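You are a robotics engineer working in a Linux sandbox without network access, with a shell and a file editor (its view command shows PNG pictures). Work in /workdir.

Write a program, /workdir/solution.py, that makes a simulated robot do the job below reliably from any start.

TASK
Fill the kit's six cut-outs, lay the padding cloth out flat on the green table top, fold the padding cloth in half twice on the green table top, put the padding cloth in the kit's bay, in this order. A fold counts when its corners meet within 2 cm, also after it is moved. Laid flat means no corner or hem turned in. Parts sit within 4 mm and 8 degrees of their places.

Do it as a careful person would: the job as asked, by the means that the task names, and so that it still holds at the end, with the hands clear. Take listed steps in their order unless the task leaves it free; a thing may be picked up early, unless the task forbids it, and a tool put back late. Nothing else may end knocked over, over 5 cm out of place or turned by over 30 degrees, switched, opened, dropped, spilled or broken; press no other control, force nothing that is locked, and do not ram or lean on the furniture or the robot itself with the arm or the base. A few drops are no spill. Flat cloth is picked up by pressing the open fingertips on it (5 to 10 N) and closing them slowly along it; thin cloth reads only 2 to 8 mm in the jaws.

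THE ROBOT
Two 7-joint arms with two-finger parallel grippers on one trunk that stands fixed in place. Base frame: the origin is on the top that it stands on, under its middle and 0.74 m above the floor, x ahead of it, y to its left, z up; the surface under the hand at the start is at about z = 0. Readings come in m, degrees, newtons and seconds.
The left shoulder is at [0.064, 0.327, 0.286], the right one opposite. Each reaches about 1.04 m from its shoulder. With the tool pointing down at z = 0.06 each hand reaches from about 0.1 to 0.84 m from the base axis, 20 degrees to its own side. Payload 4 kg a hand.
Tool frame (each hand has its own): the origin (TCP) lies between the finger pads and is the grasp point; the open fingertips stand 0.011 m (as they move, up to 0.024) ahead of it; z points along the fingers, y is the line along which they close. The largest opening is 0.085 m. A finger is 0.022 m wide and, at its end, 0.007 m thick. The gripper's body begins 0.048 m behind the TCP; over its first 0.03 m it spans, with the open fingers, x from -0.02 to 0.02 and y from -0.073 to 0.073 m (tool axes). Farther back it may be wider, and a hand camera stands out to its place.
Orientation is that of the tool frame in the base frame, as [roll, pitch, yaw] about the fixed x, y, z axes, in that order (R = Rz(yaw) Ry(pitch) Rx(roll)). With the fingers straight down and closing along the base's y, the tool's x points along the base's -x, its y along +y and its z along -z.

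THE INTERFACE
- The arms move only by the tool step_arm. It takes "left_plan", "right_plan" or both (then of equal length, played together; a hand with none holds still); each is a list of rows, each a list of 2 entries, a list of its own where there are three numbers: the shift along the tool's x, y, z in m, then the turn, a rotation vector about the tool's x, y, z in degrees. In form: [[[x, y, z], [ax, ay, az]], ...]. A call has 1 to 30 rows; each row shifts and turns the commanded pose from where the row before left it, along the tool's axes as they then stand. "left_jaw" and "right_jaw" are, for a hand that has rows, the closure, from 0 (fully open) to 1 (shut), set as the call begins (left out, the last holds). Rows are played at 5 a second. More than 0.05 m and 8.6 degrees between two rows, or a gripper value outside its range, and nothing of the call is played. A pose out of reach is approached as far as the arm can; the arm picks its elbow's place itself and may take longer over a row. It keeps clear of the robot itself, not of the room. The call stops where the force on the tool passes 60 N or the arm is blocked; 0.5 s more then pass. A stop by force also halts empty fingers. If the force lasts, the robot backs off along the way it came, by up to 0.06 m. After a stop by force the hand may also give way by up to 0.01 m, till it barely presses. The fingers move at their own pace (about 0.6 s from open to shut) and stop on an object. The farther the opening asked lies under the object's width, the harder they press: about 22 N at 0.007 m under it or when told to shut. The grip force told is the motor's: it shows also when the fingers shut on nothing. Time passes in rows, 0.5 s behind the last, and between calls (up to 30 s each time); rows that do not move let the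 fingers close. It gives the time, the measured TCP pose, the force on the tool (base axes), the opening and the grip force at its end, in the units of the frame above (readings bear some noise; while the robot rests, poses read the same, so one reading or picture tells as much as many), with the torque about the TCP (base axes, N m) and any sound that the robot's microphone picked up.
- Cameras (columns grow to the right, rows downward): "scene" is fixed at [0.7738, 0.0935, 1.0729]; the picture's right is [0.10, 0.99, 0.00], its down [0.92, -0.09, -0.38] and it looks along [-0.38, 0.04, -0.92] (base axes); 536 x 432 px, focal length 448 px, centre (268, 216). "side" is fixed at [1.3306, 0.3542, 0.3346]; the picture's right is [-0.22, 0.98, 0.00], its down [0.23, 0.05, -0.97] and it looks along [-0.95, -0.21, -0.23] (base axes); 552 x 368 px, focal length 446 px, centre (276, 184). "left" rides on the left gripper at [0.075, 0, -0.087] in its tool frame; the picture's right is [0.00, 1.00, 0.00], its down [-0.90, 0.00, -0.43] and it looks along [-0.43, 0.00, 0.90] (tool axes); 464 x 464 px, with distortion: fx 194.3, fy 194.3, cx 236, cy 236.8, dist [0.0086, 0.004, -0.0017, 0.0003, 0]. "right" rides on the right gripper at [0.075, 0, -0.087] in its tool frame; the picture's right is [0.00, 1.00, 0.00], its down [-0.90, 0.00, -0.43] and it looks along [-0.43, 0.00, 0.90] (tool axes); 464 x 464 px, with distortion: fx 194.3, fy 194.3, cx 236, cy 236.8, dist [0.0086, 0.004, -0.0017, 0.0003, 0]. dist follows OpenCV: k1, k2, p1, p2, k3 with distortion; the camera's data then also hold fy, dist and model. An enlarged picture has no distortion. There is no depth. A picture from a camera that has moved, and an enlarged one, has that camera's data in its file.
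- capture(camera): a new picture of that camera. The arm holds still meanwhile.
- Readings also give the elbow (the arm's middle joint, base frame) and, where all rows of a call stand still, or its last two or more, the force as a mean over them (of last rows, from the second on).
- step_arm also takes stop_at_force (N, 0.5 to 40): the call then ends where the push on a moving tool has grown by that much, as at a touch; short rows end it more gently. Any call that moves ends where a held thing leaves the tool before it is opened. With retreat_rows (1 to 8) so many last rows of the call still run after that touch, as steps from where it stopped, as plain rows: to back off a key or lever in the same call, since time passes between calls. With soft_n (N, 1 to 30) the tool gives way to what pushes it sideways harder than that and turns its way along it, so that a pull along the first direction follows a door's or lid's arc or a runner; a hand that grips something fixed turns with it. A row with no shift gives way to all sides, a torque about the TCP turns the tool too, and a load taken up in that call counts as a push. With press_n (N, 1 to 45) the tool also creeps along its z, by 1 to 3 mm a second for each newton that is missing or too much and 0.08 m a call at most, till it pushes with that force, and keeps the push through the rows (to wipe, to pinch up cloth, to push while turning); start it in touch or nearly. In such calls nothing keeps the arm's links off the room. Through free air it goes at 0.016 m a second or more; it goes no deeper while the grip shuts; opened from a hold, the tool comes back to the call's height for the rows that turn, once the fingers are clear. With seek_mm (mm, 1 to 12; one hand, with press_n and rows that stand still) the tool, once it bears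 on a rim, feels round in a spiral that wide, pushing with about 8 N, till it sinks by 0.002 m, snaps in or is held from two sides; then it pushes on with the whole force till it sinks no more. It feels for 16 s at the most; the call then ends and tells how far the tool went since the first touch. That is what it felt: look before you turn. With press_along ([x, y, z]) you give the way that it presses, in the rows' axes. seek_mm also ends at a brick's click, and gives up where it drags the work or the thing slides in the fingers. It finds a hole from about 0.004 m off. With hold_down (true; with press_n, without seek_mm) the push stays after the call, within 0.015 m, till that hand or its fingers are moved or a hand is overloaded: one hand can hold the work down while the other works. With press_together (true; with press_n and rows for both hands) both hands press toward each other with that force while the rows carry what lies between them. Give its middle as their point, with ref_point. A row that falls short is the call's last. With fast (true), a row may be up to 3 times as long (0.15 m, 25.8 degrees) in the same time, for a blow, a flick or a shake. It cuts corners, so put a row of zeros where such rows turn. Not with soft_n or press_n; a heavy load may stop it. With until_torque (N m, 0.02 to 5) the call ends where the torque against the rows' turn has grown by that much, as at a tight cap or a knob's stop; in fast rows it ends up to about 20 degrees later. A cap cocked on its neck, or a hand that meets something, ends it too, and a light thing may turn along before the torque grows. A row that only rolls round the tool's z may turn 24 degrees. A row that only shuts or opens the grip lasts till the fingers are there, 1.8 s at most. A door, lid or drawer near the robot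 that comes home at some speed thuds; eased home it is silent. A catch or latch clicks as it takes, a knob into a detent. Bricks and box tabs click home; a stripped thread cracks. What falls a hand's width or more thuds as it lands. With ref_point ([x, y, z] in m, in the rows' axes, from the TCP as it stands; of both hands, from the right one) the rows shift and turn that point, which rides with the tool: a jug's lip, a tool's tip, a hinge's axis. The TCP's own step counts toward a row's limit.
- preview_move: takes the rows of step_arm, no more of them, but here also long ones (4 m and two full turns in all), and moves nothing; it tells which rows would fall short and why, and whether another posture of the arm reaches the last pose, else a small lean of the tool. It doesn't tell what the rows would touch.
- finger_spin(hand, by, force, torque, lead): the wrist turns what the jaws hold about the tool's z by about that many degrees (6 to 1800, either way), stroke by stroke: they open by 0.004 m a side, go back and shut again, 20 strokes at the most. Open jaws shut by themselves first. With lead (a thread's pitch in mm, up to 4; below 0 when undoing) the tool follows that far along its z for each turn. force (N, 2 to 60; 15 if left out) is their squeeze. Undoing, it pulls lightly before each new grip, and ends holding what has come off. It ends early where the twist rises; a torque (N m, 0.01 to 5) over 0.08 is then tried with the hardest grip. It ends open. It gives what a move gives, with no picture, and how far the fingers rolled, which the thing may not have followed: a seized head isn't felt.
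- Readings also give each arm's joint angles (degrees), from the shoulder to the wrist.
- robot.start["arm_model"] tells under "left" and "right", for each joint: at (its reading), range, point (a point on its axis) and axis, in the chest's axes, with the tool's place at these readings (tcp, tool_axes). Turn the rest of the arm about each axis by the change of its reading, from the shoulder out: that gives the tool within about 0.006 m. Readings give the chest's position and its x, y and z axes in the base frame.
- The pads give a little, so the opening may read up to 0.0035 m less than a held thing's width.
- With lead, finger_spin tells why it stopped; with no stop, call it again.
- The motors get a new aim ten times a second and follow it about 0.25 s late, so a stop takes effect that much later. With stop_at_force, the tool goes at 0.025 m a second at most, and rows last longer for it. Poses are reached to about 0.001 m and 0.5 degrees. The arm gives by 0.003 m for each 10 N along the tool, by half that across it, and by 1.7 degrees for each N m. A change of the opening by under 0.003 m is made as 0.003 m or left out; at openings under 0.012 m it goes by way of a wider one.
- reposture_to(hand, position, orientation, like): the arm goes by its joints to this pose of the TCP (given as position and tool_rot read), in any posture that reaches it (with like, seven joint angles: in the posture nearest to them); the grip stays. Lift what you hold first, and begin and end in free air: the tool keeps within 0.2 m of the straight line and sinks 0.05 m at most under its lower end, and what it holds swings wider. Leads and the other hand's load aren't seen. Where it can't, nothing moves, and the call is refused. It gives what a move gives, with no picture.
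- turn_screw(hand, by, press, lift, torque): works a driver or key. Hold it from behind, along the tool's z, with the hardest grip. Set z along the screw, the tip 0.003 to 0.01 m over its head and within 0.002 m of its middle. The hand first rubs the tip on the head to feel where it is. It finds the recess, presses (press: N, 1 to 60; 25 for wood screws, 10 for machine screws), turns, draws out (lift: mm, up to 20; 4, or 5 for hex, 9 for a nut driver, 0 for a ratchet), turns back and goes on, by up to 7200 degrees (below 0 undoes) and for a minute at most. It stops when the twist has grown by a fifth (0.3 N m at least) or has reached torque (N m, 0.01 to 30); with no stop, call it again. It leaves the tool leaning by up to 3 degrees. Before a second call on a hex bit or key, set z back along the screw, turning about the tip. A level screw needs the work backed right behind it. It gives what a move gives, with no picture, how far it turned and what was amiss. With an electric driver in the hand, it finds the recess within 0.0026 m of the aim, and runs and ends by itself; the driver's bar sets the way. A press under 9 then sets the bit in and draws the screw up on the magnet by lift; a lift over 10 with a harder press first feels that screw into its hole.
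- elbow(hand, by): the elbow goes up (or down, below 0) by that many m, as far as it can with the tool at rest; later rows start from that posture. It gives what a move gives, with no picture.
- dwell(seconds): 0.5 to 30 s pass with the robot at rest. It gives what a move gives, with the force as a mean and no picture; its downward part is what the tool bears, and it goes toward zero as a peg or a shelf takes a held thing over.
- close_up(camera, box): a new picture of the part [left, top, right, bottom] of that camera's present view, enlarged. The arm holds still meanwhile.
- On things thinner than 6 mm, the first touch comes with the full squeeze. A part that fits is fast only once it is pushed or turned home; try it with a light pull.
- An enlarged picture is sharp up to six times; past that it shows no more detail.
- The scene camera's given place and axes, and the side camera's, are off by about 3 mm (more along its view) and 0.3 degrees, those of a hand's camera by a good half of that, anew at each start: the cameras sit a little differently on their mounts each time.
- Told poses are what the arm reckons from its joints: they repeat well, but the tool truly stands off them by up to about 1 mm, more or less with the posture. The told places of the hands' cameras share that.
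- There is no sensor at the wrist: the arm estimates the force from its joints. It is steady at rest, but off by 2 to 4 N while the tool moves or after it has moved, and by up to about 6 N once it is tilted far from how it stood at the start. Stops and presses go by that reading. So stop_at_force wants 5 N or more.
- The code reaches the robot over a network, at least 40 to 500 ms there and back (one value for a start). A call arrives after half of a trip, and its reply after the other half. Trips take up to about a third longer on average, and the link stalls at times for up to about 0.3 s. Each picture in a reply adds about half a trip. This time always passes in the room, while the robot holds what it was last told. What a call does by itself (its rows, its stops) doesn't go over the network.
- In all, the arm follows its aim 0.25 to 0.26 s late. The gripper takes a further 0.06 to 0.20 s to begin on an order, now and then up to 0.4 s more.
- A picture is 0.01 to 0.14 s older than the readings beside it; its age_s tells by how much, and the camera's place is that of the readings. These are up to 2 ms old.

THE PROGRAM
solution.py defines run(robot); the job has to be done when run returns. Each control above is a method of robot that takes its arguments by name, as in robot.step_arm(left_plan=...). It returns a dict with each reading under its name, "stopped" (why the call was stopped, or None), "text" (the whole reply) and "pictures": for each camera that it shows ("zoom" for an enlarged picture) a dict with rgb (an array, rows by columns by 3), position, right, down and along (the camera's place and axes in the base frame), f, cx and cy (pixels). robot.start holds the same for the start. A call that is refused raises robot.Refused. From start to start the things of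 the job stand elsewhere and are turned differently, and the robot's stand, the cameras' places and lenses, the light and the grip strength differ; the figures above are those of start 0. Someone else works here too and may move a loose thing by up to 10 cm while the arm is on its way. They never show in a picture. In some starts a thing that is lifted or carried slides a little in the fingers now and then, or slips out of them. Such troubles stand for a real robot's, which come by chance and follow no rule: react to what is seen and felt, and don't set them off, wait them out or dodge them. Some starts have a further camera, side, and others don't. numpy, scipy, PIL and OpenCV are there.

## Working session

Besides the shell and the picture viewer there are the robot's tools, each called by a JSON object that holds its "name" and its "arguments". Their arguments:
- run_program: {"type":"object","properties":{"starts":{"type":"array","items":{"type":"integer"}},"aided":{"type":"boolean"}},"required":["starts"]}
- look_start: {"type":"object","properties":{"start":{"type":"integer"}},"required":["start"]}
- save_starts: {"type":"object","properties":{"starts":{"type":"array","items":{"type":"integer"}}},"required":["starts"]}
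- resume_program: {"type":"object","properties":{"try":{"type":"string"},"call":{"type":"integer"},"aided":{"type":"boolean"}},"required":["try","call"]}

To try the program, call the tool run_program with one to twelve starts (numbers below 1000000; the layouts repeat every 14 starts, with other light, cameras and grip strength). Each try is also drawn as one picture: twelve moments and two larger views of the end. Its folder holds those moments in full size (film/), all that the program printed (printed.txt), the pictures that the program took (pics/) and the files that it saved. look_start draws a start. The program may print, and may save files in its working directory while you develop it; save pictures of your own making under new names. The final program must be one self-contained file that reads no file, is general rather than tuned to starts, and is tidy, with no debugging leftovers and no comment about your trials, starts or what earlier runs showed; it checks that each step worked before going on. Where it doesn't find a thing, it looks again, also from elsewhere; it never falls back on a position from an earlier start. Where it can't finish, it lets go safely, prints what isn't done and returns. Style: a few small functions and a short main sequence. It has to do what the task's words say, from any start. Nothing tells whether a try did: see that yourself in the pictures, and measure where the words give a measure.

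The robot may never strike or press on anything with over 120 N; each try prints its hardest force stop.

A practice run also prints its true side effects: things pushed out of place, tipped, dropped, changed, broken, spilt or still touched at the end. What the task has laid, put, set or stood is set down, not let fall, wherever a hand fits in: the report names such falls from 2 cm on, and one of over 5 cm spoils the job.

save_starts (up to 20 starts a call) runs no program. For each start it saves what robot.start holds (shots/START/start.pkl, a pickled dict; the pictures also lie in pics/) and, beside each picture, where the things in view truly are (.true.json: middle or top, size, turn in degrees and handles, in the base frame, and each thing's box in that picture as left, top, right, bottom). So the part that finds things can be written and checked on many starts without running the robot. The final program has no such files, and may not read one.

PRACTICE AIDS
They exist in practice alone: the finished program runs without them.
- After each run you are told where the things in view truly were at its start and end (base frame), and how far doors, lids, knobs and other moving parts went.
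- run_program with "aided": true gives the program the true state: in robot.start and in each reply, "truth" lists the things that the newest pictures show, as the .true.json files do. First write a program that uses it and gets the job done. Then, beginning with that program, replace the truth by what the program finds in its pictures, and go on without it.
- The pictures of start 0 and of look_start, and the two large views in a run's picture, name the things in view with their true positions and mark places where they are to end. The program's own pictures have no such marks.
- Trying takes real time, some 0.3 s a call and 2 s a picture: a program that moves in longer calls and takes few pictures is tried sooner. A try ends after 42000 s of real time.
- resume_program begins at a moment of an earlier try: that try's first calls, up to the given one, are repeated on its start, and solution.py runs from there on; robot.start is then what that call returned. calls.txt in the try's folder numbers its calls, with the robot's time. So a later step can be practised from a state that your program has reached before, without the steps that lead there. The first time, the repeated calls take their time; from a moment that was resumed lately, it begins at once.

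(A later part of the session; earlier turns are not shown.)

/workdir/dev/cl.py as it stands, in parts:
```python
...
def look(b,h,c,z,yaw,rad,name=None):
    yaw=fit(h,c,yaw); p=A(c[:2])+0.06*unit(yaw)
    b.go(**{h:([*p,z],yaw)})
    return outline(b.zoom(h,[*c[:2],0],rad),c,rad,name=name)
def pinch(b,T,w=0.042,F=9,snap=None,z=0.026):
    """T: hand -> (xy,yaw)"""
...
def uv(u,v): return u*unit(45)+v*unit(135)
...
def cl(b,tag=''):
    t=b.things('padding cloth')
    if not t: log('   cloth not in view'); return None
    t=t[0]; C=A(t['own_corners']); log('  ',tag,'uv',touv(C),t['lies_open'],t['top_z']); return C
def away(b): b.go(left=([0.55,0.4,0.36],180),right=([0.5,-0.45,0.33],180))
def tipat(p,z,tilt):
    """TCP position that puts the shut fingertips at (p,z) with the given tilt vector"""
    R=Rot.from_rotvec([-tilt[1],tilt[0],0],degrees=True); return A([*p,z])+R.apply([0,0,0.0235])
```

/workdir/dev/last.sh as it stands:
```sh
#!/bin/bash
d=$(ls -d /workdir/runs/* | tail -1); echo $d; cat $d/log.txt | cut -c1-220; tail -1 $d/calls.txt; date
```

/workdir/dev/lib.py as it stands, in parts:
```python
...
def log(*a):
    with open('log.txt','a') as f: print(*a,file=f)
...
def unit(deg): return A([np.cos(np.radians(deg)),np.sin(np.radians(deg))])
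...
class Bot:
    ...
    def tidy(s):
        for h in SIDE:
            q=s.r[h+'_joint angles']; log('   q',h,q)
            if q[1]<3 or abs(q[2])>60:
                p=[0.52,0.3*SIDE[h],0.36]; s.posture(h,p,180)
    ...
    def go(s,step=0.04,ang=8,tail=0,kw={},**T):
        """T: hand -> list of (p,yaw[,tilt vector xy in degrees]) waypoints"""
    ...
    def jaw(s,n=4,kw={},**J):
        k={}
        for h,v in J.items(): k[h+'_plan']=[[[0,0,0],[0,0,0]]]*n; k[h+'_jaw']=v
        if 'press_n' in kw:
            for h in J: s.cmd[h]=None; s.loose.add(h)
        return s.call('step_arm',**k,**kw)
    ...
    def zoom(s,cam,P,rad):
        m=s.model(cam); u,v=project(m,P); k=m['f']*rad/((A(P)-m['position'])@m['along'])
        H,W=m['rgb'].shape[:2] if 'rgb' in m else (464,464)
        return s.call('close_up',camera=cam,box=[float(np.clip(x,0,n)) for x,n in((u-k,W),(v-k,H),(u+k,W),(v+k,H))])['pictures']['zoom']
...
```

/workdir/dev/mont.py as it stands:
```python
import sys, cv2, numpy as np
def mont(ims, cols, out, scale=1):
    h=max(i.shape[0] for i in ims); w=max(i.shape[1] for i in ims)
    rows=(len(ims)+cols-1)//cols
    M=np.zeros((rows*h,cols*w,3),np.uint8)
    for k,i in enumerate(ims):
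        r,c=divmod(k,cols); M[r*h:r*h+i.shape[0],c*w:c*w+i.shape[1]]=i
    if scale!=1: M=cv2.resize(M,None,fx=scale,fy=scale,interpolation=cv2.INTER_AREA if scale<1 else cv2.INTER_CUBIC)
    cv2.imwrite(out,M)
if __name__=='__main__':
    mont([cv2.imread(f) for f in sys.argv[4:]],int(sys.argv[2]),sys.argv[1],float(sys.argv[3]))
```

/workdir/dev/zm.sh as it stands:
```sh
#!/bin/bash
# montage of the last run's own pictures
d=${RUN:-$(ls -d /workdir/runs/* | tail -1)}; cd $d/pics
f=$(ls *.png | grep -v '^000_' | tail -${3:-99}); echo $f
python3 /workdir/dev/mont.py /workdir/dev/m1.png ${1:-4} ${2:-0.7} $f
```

{"name": "resume_program", "arguments": {"try": "031_start0", "call": 207, "aided": true}}

```text
start 0: the program ran to its end; ended at 510 s after 25 calls; force stops 0; side effects: none; picture: runs/034_start0/film.png
truly, at the start (base frame, m): lashing coil middle [0.396, -0.081, 0.013], turned -134.0 degrees; small cam buckle middle [0.424, 0.202, 0.01], turned -72.0 degrees; edge guard middle [0.487, 0.149, 0.018], turned -156.0 degrees; lashing coil middle [0.497, -0.009, 0.013], turned 40.0 degrees; small cam buckle middle [0.368, 0.095, 0.01], turned 47.0 degrees; edge guard middle [0.283, 0.094, 0.018], turned -145.0 degrees; padding cloth middle [0.198, -0.143, 0.019], its own corners [[0.172, -0.244, 0.007], [0.242, -0.173, 0.002], [0.282, -0.114, 0.001], [0.143, -0.093, 0.002]], 21% lying open; green table top top [0.276, 0.163, 0.0], turned 45.0 degrees; kit's bay top [0.54, 0.365, 0.004], turned 45.0 degrees; leaflet middle [0.362, 0.521, 0.133], turned 42.0 degrees; kit tray middle [0.594, 0.311, 0.012], turned 45.0 degrees
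truly, at the end (base frame, m): lashing coil middle [0.598, 0.214, 0.029], turned -129.0 degrees; small cam buckle middle [0.649, 0.265, 0.026], turned 45.0 degrees; edge guard middle [0.697, 0.313, 0.034], turned 45.0 degrees; lashing coil middle [0.646, 0.165, 0.029], turned 40.0 degrees; small cam buckle middle [0.699, 0.216, 0.03], turned 45.0 degrees; edge guard middle [0.745, 0.266, 0.034], turned 45.0 degrees; padding cloth middle [0.433, 0.042, 0.009], its own corners [[0.458, 0.098, 0.006], [0.51, 0.055, 0.001], [0.533, 0.062, 0.014], [0.547, 0.041, 0.016]], 26% lying open; green table top top [0.276, 0.163, 0.0], turned 45.0 degrees; kit's bay top [0.54, 0.365, 0.004], turned 45.0 degrees; leaflet middle [0.362, 0.521, 0.133], turned 42.0 degrees; kit tray middle [0.594, 0.311, 0.012], turned 45.0 degrees
```

```bash
cd /workdir && bash dev/last.sh | cut -c1-180; bash dev/zm.sh 5 0.7 9
```

```text
/workdir/runs/034_start0
   q left [-10.1, 25.2, -3.2, 64.1, 1.3, 90.4, 7.4]
   q right [-40.8, 24.6, -40.1, 76.6, 15.6, 84.2, 1.5]
    uv [[0.395, -0.035, 0.005], [0.402, -0.337, 0.001], [0.427, -0.344, 0.015], [0.396, -0.052, 0.003]] 0.49 0.017
[0.37891966 0.09425429] 0.16087606549263 0.32449454069137573 -40.25348281860353
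{'left': (array([0.30562835, 0.23172408]), np.float64(229.74651718139648), (0, 0)), 'right': (array([0.22998529, 0.14377558]), np.float64(49.74651718139647), (0, 0))} {'left': arra
shut left t 486.7 p [0.3055, 0.2315, 0.0273] rot [-179.4, -0.1, 49.8] F [0.1, 0.9, 4.2] gap 0.002 22.0
shut right t 486.7 p [0.2307, 0.1429, 0.0266] rot [179.7, 0.0, -130.3] F [2.4, -0.7, 4.2] gap 0.0092 21.6
    uv [[0.39, -0.032, 0.004], [0.399, -0.324, 0.001], [0.421, -0.332, 0.014], [0.387, -0.051, 0.017]] 0.47 0.017
    uv [[0.334, -0.094, 0.083], [0.4, -0.322, 0.001], [0.424, -0.327, 0.013], [0.402, -0.187, 0.122]] 0.3 0.123
    uv [[0.392, -0.264, 0.014], [0.4, -0.322, 0.001], [0.422, -0.329, 0.014], [0.412, -0.313, 0.034]] 0.22 0.053
    uv [[0.392, -0.262, 0.014], [0.4, -0.322, 0.001], [0.421, -0.331, 0.015], [0.409, -0.3, 0.031]] 0.22 0.052
   short left 0.025 [0.55041422 0.02771603 0.07925007] [33.7, 80.4, 3.4, 15.8, 1.4, 117.7, -81.7] [0.5345 0.0415 0.0656]
   short right 0.015 [ 0.48198347 -0.06633889  0.07510551] [23.7, 64.3, 26.1, 71.3, -54.6, 95.7, -113.9] [ 0.472  -0.0596  0.0662]
    uv [[0.393, -0.255, 0.006], [0.4, -0.322, 0.001], [0.421, -0.333, 0.014], [0.416, -0.358, 0.016]] 0.26 0.046
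143.93178963661194 508.1
232 509.7 s close_up
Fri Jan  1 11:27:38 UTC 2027
280_zoom.png 281_zoom.png 283_left.png 285_right.png 287_side.png 288_zoom.png 294_scene.png 295_zoom.png 296_zoom.png
```

View /workdir/dev/m1.png

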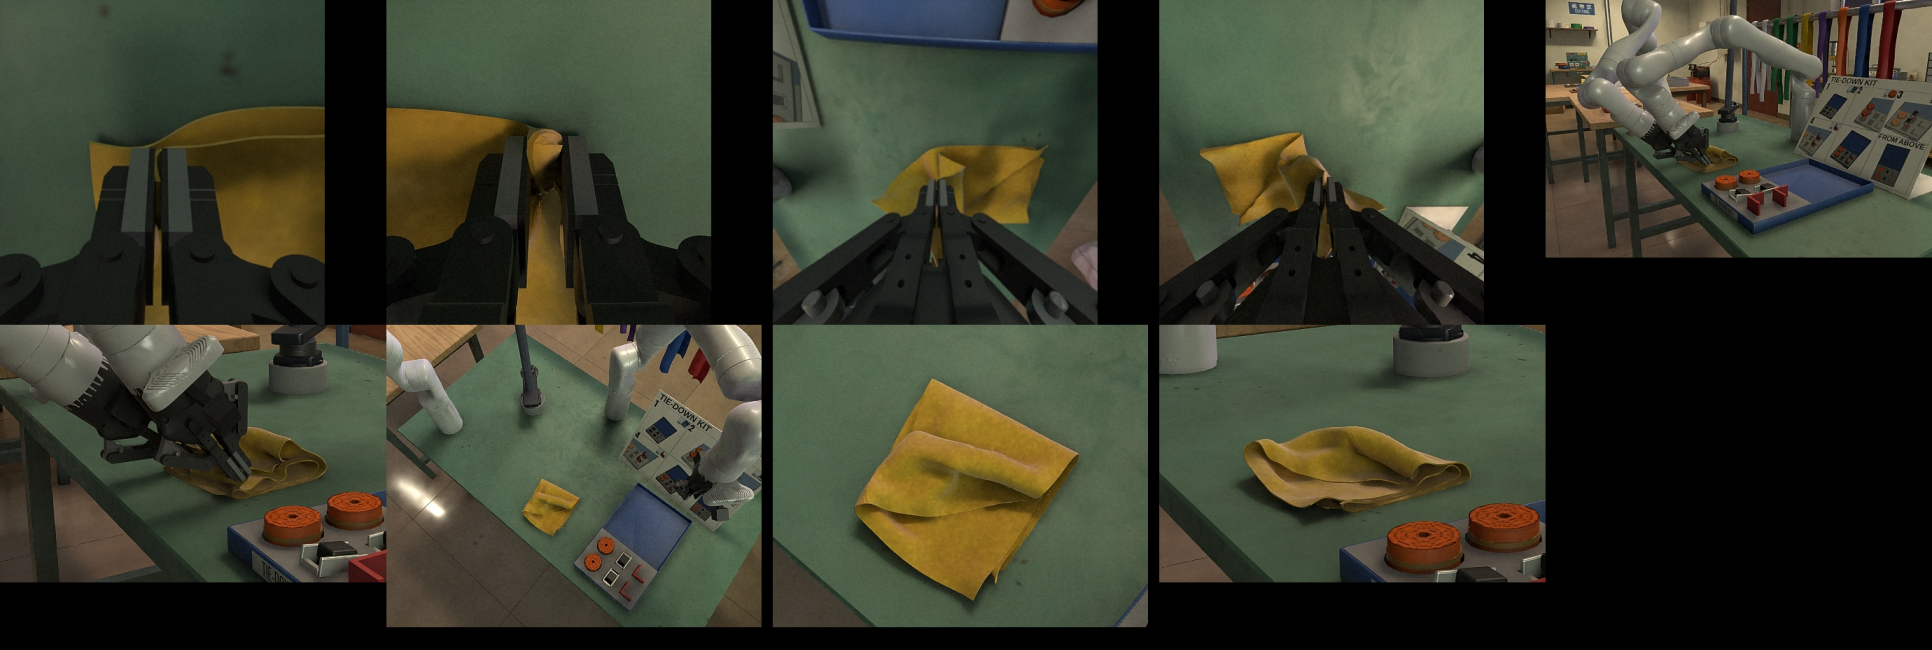

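```bash
cd /workdir; ls; ls dev runs; cat dev/lib.py; cat dev/cl.py
```

```text
dev
pics
runs
shots
solution.py
start0
dev:
__pycache__
aided_parts.py
cl.py
last.sh
lib.py
m1.png
m2.png
mont.py
t1.py
t2.py
zm.sh

runs:
002_start0
003_start0
004_start0
005_start0
006_start0
008_start0
008_start2
008_start4
009_start0
010_start0
011_start0
012_start0
013_start0
014_start0
015_start0
016_start0
017_start0
018_start0
019_start0
020_start0
021_start0
022_start0
023_start0
024_start0
025_start0
026_start0
027_start0
028_start0
029_start0
030_start0
031_start0
032_start0
033_start0
034_start0
import numpy as np, cv2, time, pickle, json, glob, os
from scipy.spatial.transform import Rotation as Rot, Slerp
A=np.array
def log(*a):
    with open('log.txt','a') as f: print(*a,file=f)
def down(yaw,pitch=0,roll=0):
    return Rot.from_euler('xyz',[180,0,180+yaw],degrees=True)*Rot.from_euler('yx',[pitch,roll],degrees=True)
def unit(deg): return A([np.cos(np.radians(deg)),np.sin(np.radians(deg))])
def project(pic,P):
    d=np.asarray(P,float)-pic['position']
    z=d@pic['along']; x=d@pic['right']/z; y=d@pic['down']/z
    if 'dist' in pic:
        k1,k2,p1,p2,k3=pic['dist']; r=x*x+y*y; s=1+r*(k1+r*(k2+r*k3))
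        x,y=x*s+2*p1*x*y+p2*(r+2*x*x), y*s+p1*(r+2*y*y)+2*p2*x*y
    return np.stack([pic['cx']+pic['f']*x,pic['cy']+pic.get('fy',pic['f'])*y],-1)
def ortho(pic,c,half,res,z=0,yaw=0):
    """image columns along unit(yaw), rows along -unit(yaw+90)"""
    hx,hy=(half,half) if np.isscalar(half) else half
    a,b=np.meshgrid(np.arange(-hx,hx,res)+res/2,-(np.arange(-hy,hy,res)+res/2))
    xy=A(c[:2])+a[...,None]*unit(yaw)+b[...,None]*unit(yaw+90)
    uv=project(pic,np.dstack([xy,np.full(a.shape,z)])).astype(np.float32)
    return cv2.remap(pic['rgb'],uv[...,0],uv[...,1],cv2.INTER_LINEAR)
def loadpic(f):
    p=json.load(open(f[:-4]+'.json')); p={k:(A(v) if isinstance(v,list) else v) for k,v in p.items()}
    p['rgb']=cv2.imread(f)[...,::-1].copy(); return p
def save(f,rgb): cv2.imwrite(f,rgb[...,::-1] if rgb.ndim==3 else rgb)
SIDE={'left':1,'right':-1}
def wrap(a,c=0,per=360): return (a-c+per/2)%per-per/2+c
def azim(h,p): return np.degrees(np.arctan2(p[1]-0.33*SIDE[h],p[0]-0.06))
def fit(h,p,yaw,per=360): return wrap(yaw,azim(h,p)+180,per)
def lean(h,p):
    d=A(p[:2])-[0.062,0.33*SIDE[h]]; r=np.linalg.norm(d)
    for phi in sorted(range(-50,51),key=abs):
        rw=r-0.31*np.sin(np.radians(phi)); dz=p[2]+0.31*np.cos(np.radians(phi))-0.286; D=np.hypot(rw,dz)
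        if not 0.262<D<0.715: continue
        up=np.degrees(np.arctan2(rw,dz)-np.arccos((0.421**2+D*D-0.315**2)/(2*0.421*D)))
        bend=np.degrees(np.arccos((D*D-0.421**2-0.315**2)/(2*0.421*0.315)))
        if up>8 and 180-up-bend-phi<110: break
    return A([d[1],-d[0],0])/r*phi
class Bot:
    def __init__(s,robot):
        s.robot=robot; s.r=robot.start; s.truth=robot.start.get('truth'); s.cmd={}; s.loose=set(); s.cams=dict(robot.start.get('pictures',{}))
    def pos(s,h): return A(s.r[h+'_position'])
    def rot(s,h): return Rot.from_euler('xyz',s.r[h+'_tool_rot'],degrees=True)
    def yaw(s,h):
        qq=(s.rot(h)*down(0).inv()).as_quat(); y=np.degrees(2*np.arctan2(qq[2],qq[3]))
        q=s.r[h+'_joint angles']
        c=azim(h,s.pos(h))+180-SIDE[h]*q[6]
        return (y-c+180)%360-180+c
    def posture(s,h,p,yaw):
        a=azim(h,p); like=[-SIDE[h]*a,30,0,90,0,70,SIDE[h]*(a+180-yaw)]
        r=s.call('reposture_to',hand=h,position=list(map(float,p)),orientation=[180,0,float(wrap(180+yaw))],like=list(map(float,like)))
        s.cmd[h]=(A(p,float),down(yaw),yaw); return r
    def home(s):
        H={'right':([0.4,-0.35,0.4],180),'left':([0.42,0.3,0.4],180)}
        s.go(**H)
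        for h in H: s.posture(h,*H[h])
    def tidy(s):
        for h in SIDE:
            q=s.r[h+'_joint angles']; log('   q',h,q)
            if q[1]<3 or abs(q[2])>60:
                p=[0.52,0.3*SIDE[h],0.36]; s.posture(h,p,180)
    def aim(s,h): return s.cmd.get(h) or (s.pos(h),s.rot(h),s.yaw(h))
    def call(s,name,**k):
        r=getattr(s.robot,name)(**k)
        if 'left_position' in r: s.r=r
        if 'truth' in r: s.truth=r['truth']
        if r['stopped']: log('   stopped:',r['stopped'][:110])
        return r
    def go(s,step=0.04,ang=8,tail=0,kw={},**T):
        """T: hand -> list of (p,yaw[,tilt vector xy in degrees]) waypoints"""
        T={h:(w if isinstance(w,list) else [w]) for h,w in T.items()}
        cur={h:s.aim(h) for h in T}
        plans={h:[] for h in T}
        for i in range(len(next(iter(T.values())))):
            seg={}
            for h in T:
                p,R,y=cur[h][:3]; w=T[h][i]; p1=A(w[0],float); y1=w[1] if len(w)>1 and w[1] is not None else y
                t0=(R*down(y).inv()).as_rotvec(degrees=True)
                t1=A([-w[2][1],w[2][0],0.]) if len(w)>2 else lean(h,p1)
                seg[h]=(p,p1,y,y1,t0,t1)
            m=max(max(1,int(np.ceil(max(np.linalg.norm(p1-p)/step,np.hypot(y1-y,np.linalg.norm(t1-t0))/ang)))) for p,p1,y,y1,t0,t1 in seg.values())
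            for h,(p,p1,y,y1,t0,t1) in seg.items():
                R=cur[h][1]
                for k in range(1,m+1):
                    Rn=Rot.from_rotvec(t0+(t1-t0)*k/m,degrees=True)*down(y+(y1-y)*k/m)
                    plans[h].append([R.inv().apply((p1-p)/m).tolist(),np.degrees((R.inv()*Rn).as_rotvec()).tolist()]); R=Rn
                cur[h]=(p1,R,y1)
        for h in T: plans[h]+=[[[0,0,0],[0,0,0]]]*tail
        N=len(plans[h])
        for a in range(0,N,30):
            r=s.call('step_arm',**{h+'_plan':plans[h][a:a+30] for h in T},**kw)
            if r['stopped']: break
        for h in T:
            e=np.linalg.norm(s.pos(h)-cur[h][0])
            if e>0.008 and not r['stopped']: log('   short',h,round(e,3),cur[h][0],s.r[h+'_joint angles'],s.pos(h))
            s.cmd[h]=None if r['stopped'] or e>0.012 or 'press_n' in kw or h in s.loose else cur[h]
            if 'press_n' in kw: s.loose.add(h)
            elif s.pos(h)[2]>0.035: s.loose.discard(h)
        return r
    def jaw(s,n=4,kw={},**J):
        k={}
        for h,v in J.items(): k[h+'_plan']=[[[0,0,0],[0,0,0]]]*n; k[h+'_jaw']=v
        if 'press_n' in kw:
            for h in J: s.cmd[h]=None; s.loose.add(h)
        return s.call('step_arm',**k,**kw)
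    def cap(s,cam):
        p=s.call('capture',camera=cam)['pictures'][cam]; s.cams[cam]=p; return p
    def model(s,cam):
        if cam in('left','right'):
            R=s.rot(cam)
            return dict(position=s.pos(cam)+R.apply([0.075,0,-0.087]),right=R.apply([0,1,0]),down=R.apply([-0.9026,0,-0.4305]),along=R.apply([-0.4305,0,0.9026]),f=194.3,cx=236,cy=236.8)
        if cam not in s.cams: s.cap(cam)
        return s.cams[cam]
    def zoom(s,cam,P,rad):
        m=s.model(cam); u,v=project(m,P); k=m['f']*rad/((A(P)-m['position'])@m['along'])
        H,W=m['rgb'].shape[:2] if 'rgb' in m else (464,464)
        return s.call('close_up',camera=cam,box=[float(np.clip(x,0,n)) for x,n in((u-k,W),(v-k,H),(u+k,W),(v+k,H))])['pictures']['zoom']
    def show(s,h,tag=''):
        r=s.r; log(tag,h,'t',r['time'],'p',r[h+'_position'],'rot',r[h+'_tool_rot'],'F',r[h+'_wrist_force'],'gap',r[h+'_finger_gap'],r[h+'_grasp_force'])
    def things(s,name): return [t for t in s.truth if t['name']==name]
def cloth(b):
    t=b.things('padding cloth')
    if not t: log('   cloth not in view'); return None
    t=t[0]; log('   cloth',t['own_corners'],'open',t['lies_open'],'top',t['top_z'],{k:v for k,v in t.items() if k not in('name','centre','corners','own_corners','lies_open','top_z')}); return A(t['own_corners'])
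def tipz(gap): return np.interp(gap,[0,0.02,0.043,0.055,0.07,0.085],[0.0235,0.0233,0.022,0.020,0.0165,0.0105])
from lib import *
RES=0.001
def ang(v): return np.degrees(np.arctan2(v[1],v[0]))
def nrm(v): return v/np.linalg.norm(v)
def clothmask(rgb):
    c=cv2.GaussianBlur(rgb.astype(np.float32),(0,0),0.8); R,G,B=c[...,0],c[...,1],c[...,2]; S=R+G+B+10
    return ((R>G*1.0)&((R-B)/S>0.17)&((G-B)/S>0.085)&(G>0.55*R)).astype(np.uint8)
def outline(pic,c,half=0.3,z=0.002,name=None):
    o=ortho(pic,c,half,RES,z); m=clothmask(o)
    m=cv2.morphologyEx(m,cv2.MORPH_OPEN,np.ones((2,2),np.uint8))
    cs,_=cv2.findContours(m,cv2.RETR_EXTERNAL,cv2.CHAIN_APPROX_NONE)
    k=max(cs,key=cv2.contourArea)[:,0].astype(float)
    if name: save(name,o)
    return A(c[:2])+np.c_[(k[:,0]+0.5)*RES-half,half-(k[:,1]+0.5)*RES]
def corner(K,i):
    n=len(K); L=[]
    for s in(1,-1):
        P=K[(i+s*np.arange(60))%n]; d=np.linalg.norm(P-K[i],axis=1); P=P[(d>0.005)&(d<0.035)]
        m=P.mean(0); v=np.linalg.svd(P-m)[2][0]; v*=np.sign(v@(m-K[i])); L.append((m,v))
    t=np.linalg.lstsq(np.c_[L[0][1],-L[1][1]],L[1][0]-L[0][0],rcond=None)[0]; tip=L[0][0]+t[0]*L[0][1]
    if np.linalg.norm(tip-K[i])>0.008: tip=K[i]
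    return tip,L[0][1],L[1][1]
def look(b,h,c,z,yaw,rad,name=None):
    yaw=fit(h,c,yaw); p=A(c[:2])+0.06*unit(yaw)
    b.go(**{h:([*p,z],yaw)})
    return outline(b.zoom(h,[*c[:2],0],rad),c,rad,name=name)
def pinch(b,T,w=0.042,F=9,snap=None,z=0.026):
    """T: hand -> (xy,yaw)"""
    j=1-w/0.085; J={h+'_jaw':j for h in T}
    b.go(**{h:([*v[0],0.06],*v[1:]) for h,v in T.items()},kw=J)
    b.go(**{h:([*v[0],z],*v[1:]) for h,v in T.items()},step=0.02)
    b.jaw(**{h:j for h in T},n=5,kw=dict(press_n=F))
    b.jaw(**{h:1-0.005/0.085 for h in T},n=2,kw=dict(press_n=F))
    b.go(**{h:(b.pos(h)+[0,0,0.0022],*v[1:]) for h,v in T.items()})
    b.jaw(**{h:1 for h in T},n=1)
    for h in T: b.show(h,'shut')
def hem(h,tip,hd,k,inset=0.016,off=0.0,prefer=None):
    p=tip+hd*inset+k*off
    return p,fit(h,p,ang(hd),180) if prefer is None else wrap(ang(hd),prefer,180)
def near(K,p): return int(np.argmin(np.linalg.norm(K-A(p[:2]),axis=1)))
def sharp(K,p,r=0.012):
    n=len(K); I=[i for i in range(n) if np.linalg.norm(K[i]-A(p[:2]))<r]
    return max(I,key=lambda i:np.linalg.norm(K[i]-(K[(i+12)%n]+K[i-12])/2))
def uv(u,v): return u*unit(45)+v*unit(135)
def touv(C): return np.round(np.c_[C[:,:2]@unit(45),C[:,:2]@unit(135),C[:,2]],3).tolist()
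def cl(b,tag=''):
    t=b.things('padding cloth')
    if not t: log('   cloth not in view'); return None
    t=t[0]; C=A(t['own_corners']); log('  ',tag,'uv',touv(C),t['lies_open'],t['top_z']); return C
def away(b): b.go(left=([0.55,0.4,0.36],180),right=([0.5,-0.45,0.33],180))
def tipat(p,z,tilt):
    """TCP position that puts the shut fingertips at (p,z) with the given tilt vector"""
    R=Rot.from_rotvec([-tilt[1],tilt[0],0],degrees=True); return A([*p,z])+R.apply([0,0,0.0235])
```

```bash
cd /workdir; cat solution.py; cat dev/aided_parts.py; cat dev/last.sh dev/zm.sh dev/mont.py; nproc; free -g
```

```text
import sys; sys.path.insert(0,'/workdir/dev')
from cl import *
def run(robot):
    b=Bot(robot); t=time.time(); b.tidy()
    K=look(b,'left',uv(0.33,-0.2),0.28,225,0.2,'k1.png'); C0=cl(b)
    (cx,cy),(a1,a2),an=cv2.minAreaRect(K.astype(np.float32)); c=A([cx,cy])
    d=unit(an if a1>a2 else an+90); d*=-np.sign(d@unit(135)); e=A([-d[1],d[0]]); log(c,a1,a2,ang(d))
    s=(K-c)@d; r=(K-c)@e; D=0.034; w=0.038; T={}; G={}
    end=s<-0.1; mid=(r[end].max()+r[end].min())/2; far=s>0.1; mid2=(r[far].max()+r[far].min())/2
    for h in SIDE:
        o=SIDE[h]*0.058
        p=c+(mid+o)*e+(s[abs(r-mid-o)<0.008].min()+D-w/2)*d; T[h]=(p,ang(e)+(180 if h=='left' else 0),(0,0))
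        G[h]=c+(mid2+o)*e+(s[abs(r-mid2-o)<0.008].max()-D)*d
    log(T,G)
    b.go(**{h:([*(T[h][0]+SIDE[h]*0.05*e),0.15],T[h][1]+10) for h in T})
    pinch(b,T,w=w)
    for h in T: b.zoom(h,[*T[h][0],0],0.05)
    cl(b)
    def both(W,**k): b.go(**{h:[(tipat(T[h][0]+(G[h]-T[h][0])*f,z,d*a*k2),None,d*a*k2) for f,z,a in W] for h,k2 in(('left',0.7),('right',1))},**k)
    both([(0.1,0.045,0),(0.3,0.09,0),(0.5,0.11,10)],step=0.02); C=cl(b)
    for h in T: G[h]=G[h]+(C[1]-C0[1])[:2]; b.cap(h)
    both([(0.7,0.09,25),(0.9,0.05,40),(1,0.022,50)],step=0.02); cl(b)
    b.zoom('side',[0.47,0.0,0.03],0.15)
    b.jaw(left=0.75,right=0.75,n=1); cl(b)
    both([(1.2,0.06,50)],step=0.02); both([(1.2,0.15,20)])
    b.go(right=([0.4,-0.25,0.3],90)); away(b); cl(b)
    b.zoom('scene',[0.43,0.04,0.0],0.14);b.zoom('side',[0.43,0.04,0.02],0.12)
    log(time.time()-t,b.r['time'])
from lib import *
def parts(b):
    tr=b.things('kit tray')[0]; ty=tr['yaw']; tc=A(tr['centre'][:2])
    th={n:b.things(n) for n in('lashing coil','small cam buckle','edge guard')}
    b.home()
    for n,u,w,zt in(('lashing coil',-0.0663,0.055,0.009),('small cam buckle',0.0065,0.034,0.008),('edge guard',0.075,0.005,0.014)):
        for t,v in zip(th[n],(-0.0718,-0.1405)):
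            c=A(t['centre'][:2]); y=t['yaw']; s=tc+u*unit(ty)+v*unit(ty+90)
            if n=='lashing coil': y=ty
            off=A([-0.0175,0.005]) if n=='edge guard' else A([0,0])
            g=c+off[0]*unit(y)+off[1]*unit(y+90); s=s+off[0]*unit(ty)+off[1]*unit(ty+90)
            opts=[(fit('left',g,y+k),fit('left',s,ty+k)) for k in(90,270)]
            y0,y1=min(opts,key=lambda o:max(abs(o[0]-azim('left',g)-180),abs(o[1]-azim('left',s)-180)))
            tip=0.0235 if w<0.01 else 0.0228 if w<0.04 else 0.02
            op=1-min(w+0.024,0.085)/0.085
            b.go(left=[([*g,0.1],y0),([*g,0.07],y0)],tail=2,kw=dict(left_jaw=op))
            b.go(left=([*g,zt+tip],y0),step=0.015,tail=1)
            b.jaw(left=1); b.show('left','grip')
            b.go(left=[([*g,0.09],y0),([*s,0.09],y1),([*s,zt+tip+0.03],y1)],tail=2)
            b.go(left=([*s,zt+tip+0.015],y1),step=0.003,kw=dict(stop_at_force=7)); b.show('left','in')
            b.jaw(left=1-(w+0.012)/0.085)
            b.go(left=([*s,0.11],y1))
    b.go(left=([0.45,0.3,0.35],180))
#!/bin/bash
d=$(ls -d /workdir/runs/* | tail -1); echo $d; cat $d/log.txt | cut -c1-220; tail -1 $d/calls.txt; date
#!/bin/bash
# montage of the last run's own pictures
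d=${RUN:-$(ls -d /workdir/runs/* | tail -1)}; cd $d/pics
f=$(ls *.png | grep -v '^000_' | tail -${3:-99}); echo $f
python3 /workdir/dev/mont.py /workdir/dev/m1.png ${1:-4} ${2:-0.7} $f
import sys, cv2, numpy as np
def mont(ims, cols, out, scale=1):
    h=max(i.shape[0] for i in ims); w=max(i.shape[1] for i in ims)
    rows=(len(ims)+cols-1)//cols
    M=np.zeros((rows*h,cols*w,3),np.uint8)
    for k,i in enumerate(ims):
        r,c=divmod(k,cols); M[r*h:r*h+i.shape[0],c*w:c*w+i.shape[1]]=i
    if scale!=1: M=cv2.resize(M,None,fx=scale,fy=scale,interpolation=cv2.INTER_AREA if scale<1 else cv2.INTER_CUBIC)
    cv2.imwrite(out,M)
if __name__=='__main__':
    mont([cv2.imread(f) for f in sys.argv[4:]],int(sys.argv[2]),sys.argv[1],float(sys.argv[3]))
2
               total        used        free      shared  buff/cache   available
Mem:               3           0           3           0           0           3
Swap:              0           0           0
```

```bash
cd /workdir; ls runs/033_start0 runs/033_start0/pics runs/033_start0/film; cat runs/033_start0/log.txt | cut -c1-250; cat shots/0/pics/*scene*.true.json 2>/dev/null | head -c 5000; ls shots/0 shots/0/pics
```

```text
runs/033_start0:
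calls.txt
film
film.png
k1.png
log.txt
pics
printed.txt
solution.py

runs/033_start0/film:
00_467s.png
01_467s.png
02_492s.png
03_492s.png
04_492s.png
05_492s.png
06_506s.png
07_506s.png
08_506s.png
09_506s.png
10_507s.png
11_507s.png

runs/033_start0/pics:
270_zoom.json
270_zoom.png
272_zoom.json
272_zoom.png
280_zoom.json
280_zoom.png
281_zoom.json
281_zoom.png
283_side.json
283_side.png
284_zoom.json
284_zoom.png
291_scene.json
291_scene.png
292_zoom.json
292_zoom.png
293_zoom.json
293_zoom.png
   q left [-10.1, 25.2, -3.2, 64.1, 1.3, 90.4, 7.4]
   q right [-40.8, 24.6, -40.1, 76.6, 15.6, 84.2, 1.5]
    uv [[0.395, -0.035, 0.005], [0.402, -0.337, 0.001], [0.427, -0.344, 0.015], [0.396, -0.052, 0.003]] 0.49 0.017
[0.37855601 0.09426093] 0.16136324405670166 0.32453787326812744 139.9783592224121
{'left': (array([0.52619814, 0.04925105]), np.float64(229.9783592224121)), 'right': (array([ 0.45369891, -0.04134345]), np.float64(49.97835922241211))} {'left': array([0.32055616, 0.21890553]), 'right': array([0.24427882, 0.13148367])}
shut left t 486.6 p [0.5282, 0.0476, 0.0273] rot [-179.8, -0.1, 50.1] F [0.3, 0.5, 6.7] gap 0.0036 22.3
shut right t 486.6 p [0.4548, -0.0433, 0.0269] rot [179.7, -0.1, -130.0] F [2.7, 0.3, 5.0] gap 0.0029 21.8
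    uv [[0.397, -0.054, 0.005], [0.395, -0.342, 0.001], [0.425, -0.339, 0.007], [0.401, -0.071, 0.002]] 0.46 0.019
    uv [[0.398, -0.053, 0.005], [0.382, -0.204, 0.105], [0.413, -0.201, 0.111], [0.401, -0.071, 0.002]] 0.3 0.126
    uv [[0.398, -0.049, 0.001], [0.37, -0.076, 0.011], [0.4, -0.072, 0.017], [0.402, -0.064, 0.003]] 0.23 0.032
[[0.382, -0.073, 0.036], [0.266, -0.08, 0.036]]
    uv [[0.4, -0.05, 0.004], [0.366, -0.079, 0.023], [0.395, -0.064, 0.04], [0.403, -0.065, 0.002]] 0.24 0.04
    uv [[0.4, -0.05, 0.004], [0.366, -0.069, 0.017], [0.39, -0.025, 0.011], [0.403, -0.065, 0.002]] 0.25 0.038
113.08534979820251 505.4
{"time_s": 0.0, "things": [{"name": "lashing coil", "centre": [0.396, -0.081, 0.013], "size": [0.055, 0.055, 0.025], "yaw": -134.0, "tilt": 0, "foot_top_z": [0.0, 0.025], "box": [173, 235, 196, 258]}, {"name": "small cam buckle", "centre": [0.424, 0.202, 0.01], "size": [0.034, 0.048, 0.02], "yaw": -72.0, "tilt": 0, "foot_top_z": [0.0, 0.02], "box": [288, 236, 309, 259]}, {"name": "edge guard", "centre": [0.487, 0.149, 0.018], "size": [0.04, 0.04, 0.035], "yaw": -156.0, "tilt": 0, "foot_top_z": [0.0, 0.035], "box": [276, 260, 292, 286]}, {"name": "lashing coil", "centre": [0.497, -0.009, 0.013], "size": [0.055, 0.055, 0.025], "yaw": 40.0, "tilt": 0, "foot_top_z": [0.0, 0.025], "box": [204, 272, 227, 296]}, {"name": "small cam buckle", "centre": [0.368, 0.095, 0.01], "size": [0.034, 0.048, 0.02], "yaw": 47.0, "tilt": 0, "foot_top_z": [0.0, 0.02], "box": [243, 219, 265, 243]}, {"name": "edge guard", "centre": [0.283, 0.094, 0.018], "size": [0.04, 0.04, 0.035], "yaw": -145.0, "tilt": 0, "foot_top_z": [0.0, 0.035], "box": [248, 186, 262, 211]}, {"name": "padding cloth", "centre": [0.198, -0.143, 0.019], "corners": [[0.233, -0.048, 0.013], [0.114, -0.092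, 0.001], [0.172, -0.244, 0.007], [0.282, -0.114, 0.001]], "top_z": 0.056, "own_corners": [[0.172, -0.244, 0.007], [0.242, -0.173, 0.002], [0.282, -0.114, 0.001], [0.143, -0.093, 0.002]], "lies_open": 0.21, "box": [150, 152, 196, 200]}, {"name": "green table top", "top": [0.276, 0.163, 0.0], "size": [1.26, 0.66], "yaw": 45.0}, {"name": "kit's bay", "top": [0.54, 0.365, 0.004], "size": [0.216, 0.206], "yaw": 45.0}, {"name": "leaflet", "centre": [0.362, 0.521, 0.133], "size": [0.42, 0.193, 0.265], "yaw": 42.0, "tilt": 0, "foot_top_z": [0.0, 0.265], "box": [332, 92, 536, 295]}, {"name": "kit tray", "centre": [0.594, 0.311, 0.012], "size": [0.23, 0.37, 0.024], "yaw": 45.0, "tilt": 0, "foot_top_z": [0.0, 0.024], "box": [267, 225, 438, 411]}]}shots/0:
pics
start.pkl

shots/0/pics:
000_left.json
000_left.png
000_left.true.json
000_right.json
000_right.png
000_right.true.json
000_scene.json
000_scene.png
000_scene.true.json
000_side.json
000_side.png
000_side.true.json
```

View /workdir/start0/pics/000_scene.png

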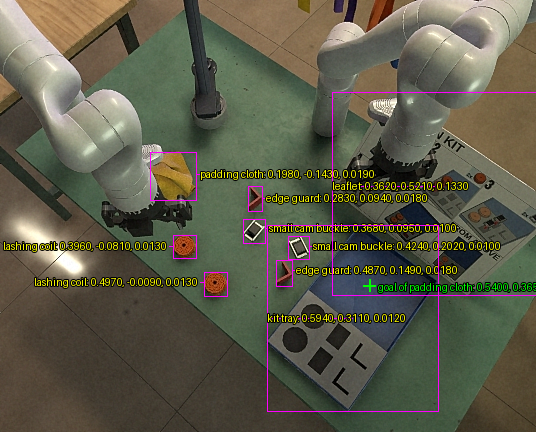

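```bash
cd /workdir; cat > solution.py <<'E'
import sys; sys.path.insert(0,'/workdir/dev')
from cl import *
def run(robot):
    b=Bot(robot); t=time.time(); b.tidy(); h='left'
    K=look(b,h,uv(0.33,-0.12),0.22,225,0.13,'k1.png'); C0=cl(b)
    U=K@unit(45); V=K@unit(135)
    vm=-0.125; D=0.042; w=0.05
    ue=U[abs(V-vm)<0.01].max(); log(ue)
    p=uv(ue-D+w/2,vm); yaw=135; tilt=unit(45)*7
    p0=tipat(p,0,tilt)[:2]
    pinch(b,{h:(p0,yaw,tilt)},w=w,z=0.03)
    b.zoom(h,[*p,0],0.06); cl(b)
    def mv(W,**k): b.go(**{h:[([*uv(u,v),z],None,(0,0)) for u,v,z in W]},**k)
    mv([(ue-0.03,vm,0.08),(ue-0.08,vm,0.15),(ue-0.1,vm,0.22)],step=0.02); cl(b)
    b.zoom('side',[*uv(ue-0.1,vm),0.12],0.14)
    mv([(0.56,-0.124,0.22)],step=0.02,tail=8); cl(b)
    b.zoom('side',[*uv(0.56,-0.124),0.12],0.14)
    mv([(0.565,-0.124,0.17),(0.61,-0.124,0.12),(0.66,-0.124,0.075),(0.69,-0.124,0.038)],step=0.015); cl(b)
    b.jaw(left=0.6,n=3); mv([(0.69,-0.124,0.2)]); cl(b)
    b.zoom(h,[*uv(0.64,-0.124),0],0.14)
    away(b); b.zoom('side',[*uv(0.64,-0.124),0.02],0.14)
    log(time.time()-t,b.r['time'])
E
```

```text
(no output)
```

{"name": "resume_program", "arguments": {"try": "033_start0", "call": 229, "aided": true}}

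```text
start 0: the program ran to its end; ended at 546 s after 20 calls; force stops 0; side effects: none; picture: runs/035_start0/film.png
truly, at the start (base frame, m): lashing coil middle [0.396, -0.081, 0.013], turned -134.0 degrees; small cam buckle middle [0.424, 0.202, 0.01], turned -72.0 degrees; edge guard middle [0.487, 0.149, 0.018], turned -156.0 degrees; lashing coil middle [0.497, -0.009, 0.013], turned 40.0 degrees; small cam buckle middle [0.368, 0.095, 0.01], turned 47.0 degrees; edge guard middle [0.283, 0.094, 0.018], turned -145.0 degrees; padding cloth middle [0.198, -0.143, 0.019], its own corners [[0.172, -0.244, 0.007], [0.242, -0.173, 0.002], [0.282, -0.114, 0.001], [0.143, -0.093, 0.002]], 21% lying open; green table top top [0.276, 0.163, 0.0], turned 45.0 degrees; kit's bay top [0.54, 0.365, 0.004], turned 45.0 degrees; leaflet middle [0.362, 0.521, 0.133], turned 42.0 degrees; kit tray middle [0.594, 0.311, 0.012], turned 45.0 degrees
truly, at the end (base frame, m): lashing coil middle [0.598, 0.214, 0.029], turned -129.0 degrees; small cam buckle middle [0.649, 0.265, 0.026], turned 45.0 degrees; edge guard middle [0.697, 0.313, 0.034], turned 45.0 degrees; lashing coil middle [0.646, 0.165, 0.029], turned 40.0 degrees; small cam buckle middle [0.699, 0.216, 0.03], turned 45.0 degrees; edge guard middle [0.745, 0.266, 0.034], turned 45.0 degrees; padding cloth middle [0.534, 0.355, 0.015], its own corners [[0.539, 0.413, 0.005], [0.533, 0.439, 0.029], [0.508, 0.475, 0.008], [0.549, 0.431, 0.005]], 26% lying open; green table top top [0.276, 0.163, 0.0], turned 45.0 degrees; kit's bay top [0.54, 0.365, 0.004], turned 45.0 degrees; leaflet middle [0.362, 0.521, 0.133], turned 42.0 degrees; kit tray middle [0.594, 0.311, 0.012], turned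 45.0 degrees
```

```bash
cd /workdir; dev/last.sh; dev/zm.sh 3 0.8 6
```

```text
/workdir/runs/035_start0
   q left [-14.6, 26.2, -10.8, 63.4, 4.3, 90.8, 5.1]
   q right [13.1, 22.9, 43.7, 78.9, -15.8, 84.5, 29.7]
    uv [[0.4, -0.05, 0.004], [0.366, -0.069, 0.017], [0.39, -0.025, 0.011], [0.403, -0.065, 0.002]] 0.25 0.038
0.4056604255869606
shut left t 522.4 p [0.3668, 0.1891, 0.028] rot [172.9, 0.1, -45.0] F [0.6, 0.5, 5.4] gap 0.0036 21.7
    uv [[0.412, -0.057, 0.002], [0.383, -0.07, 0.019], [0.402, -0.028, 0.01], [0.414, -0.07, 0.011]] 0.25 0.029
    uv [[0.417, -0.066, 0.049], [0.289, -0.074, 0.194], [0.333, -0.025, 0.189], [0.346, -0.092, 0.2]] 0.13 0.213
    uv [[0.665, -0.075, 0.043], [0.544, -0.072, 0.196], [0.59, -0.025, 0.191], [0.603, -0.101, 0.199]] 0.13 0.215
    uv [[0.673, -0.089, 0.005], [0.681, -0.066, 0.026], [0.697, -0.023, 0.007], [0.693, -0.083, 0.005]] 0.25 0.037
    uv [[0.673, -0.089, 0.005], [0.687, -0.066, 0.029], [0.695, -0.023, 0.008], [0.693, -0.083, 0.005]] 0.26 0.033
132.5836660861969 545.1
249 545.5 s close_up
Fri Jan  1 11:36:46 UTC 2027
304_zoom.png 306_side.png 307_zoom.png 309_zoom.png 313_zoom.png 315_zoom.png
```

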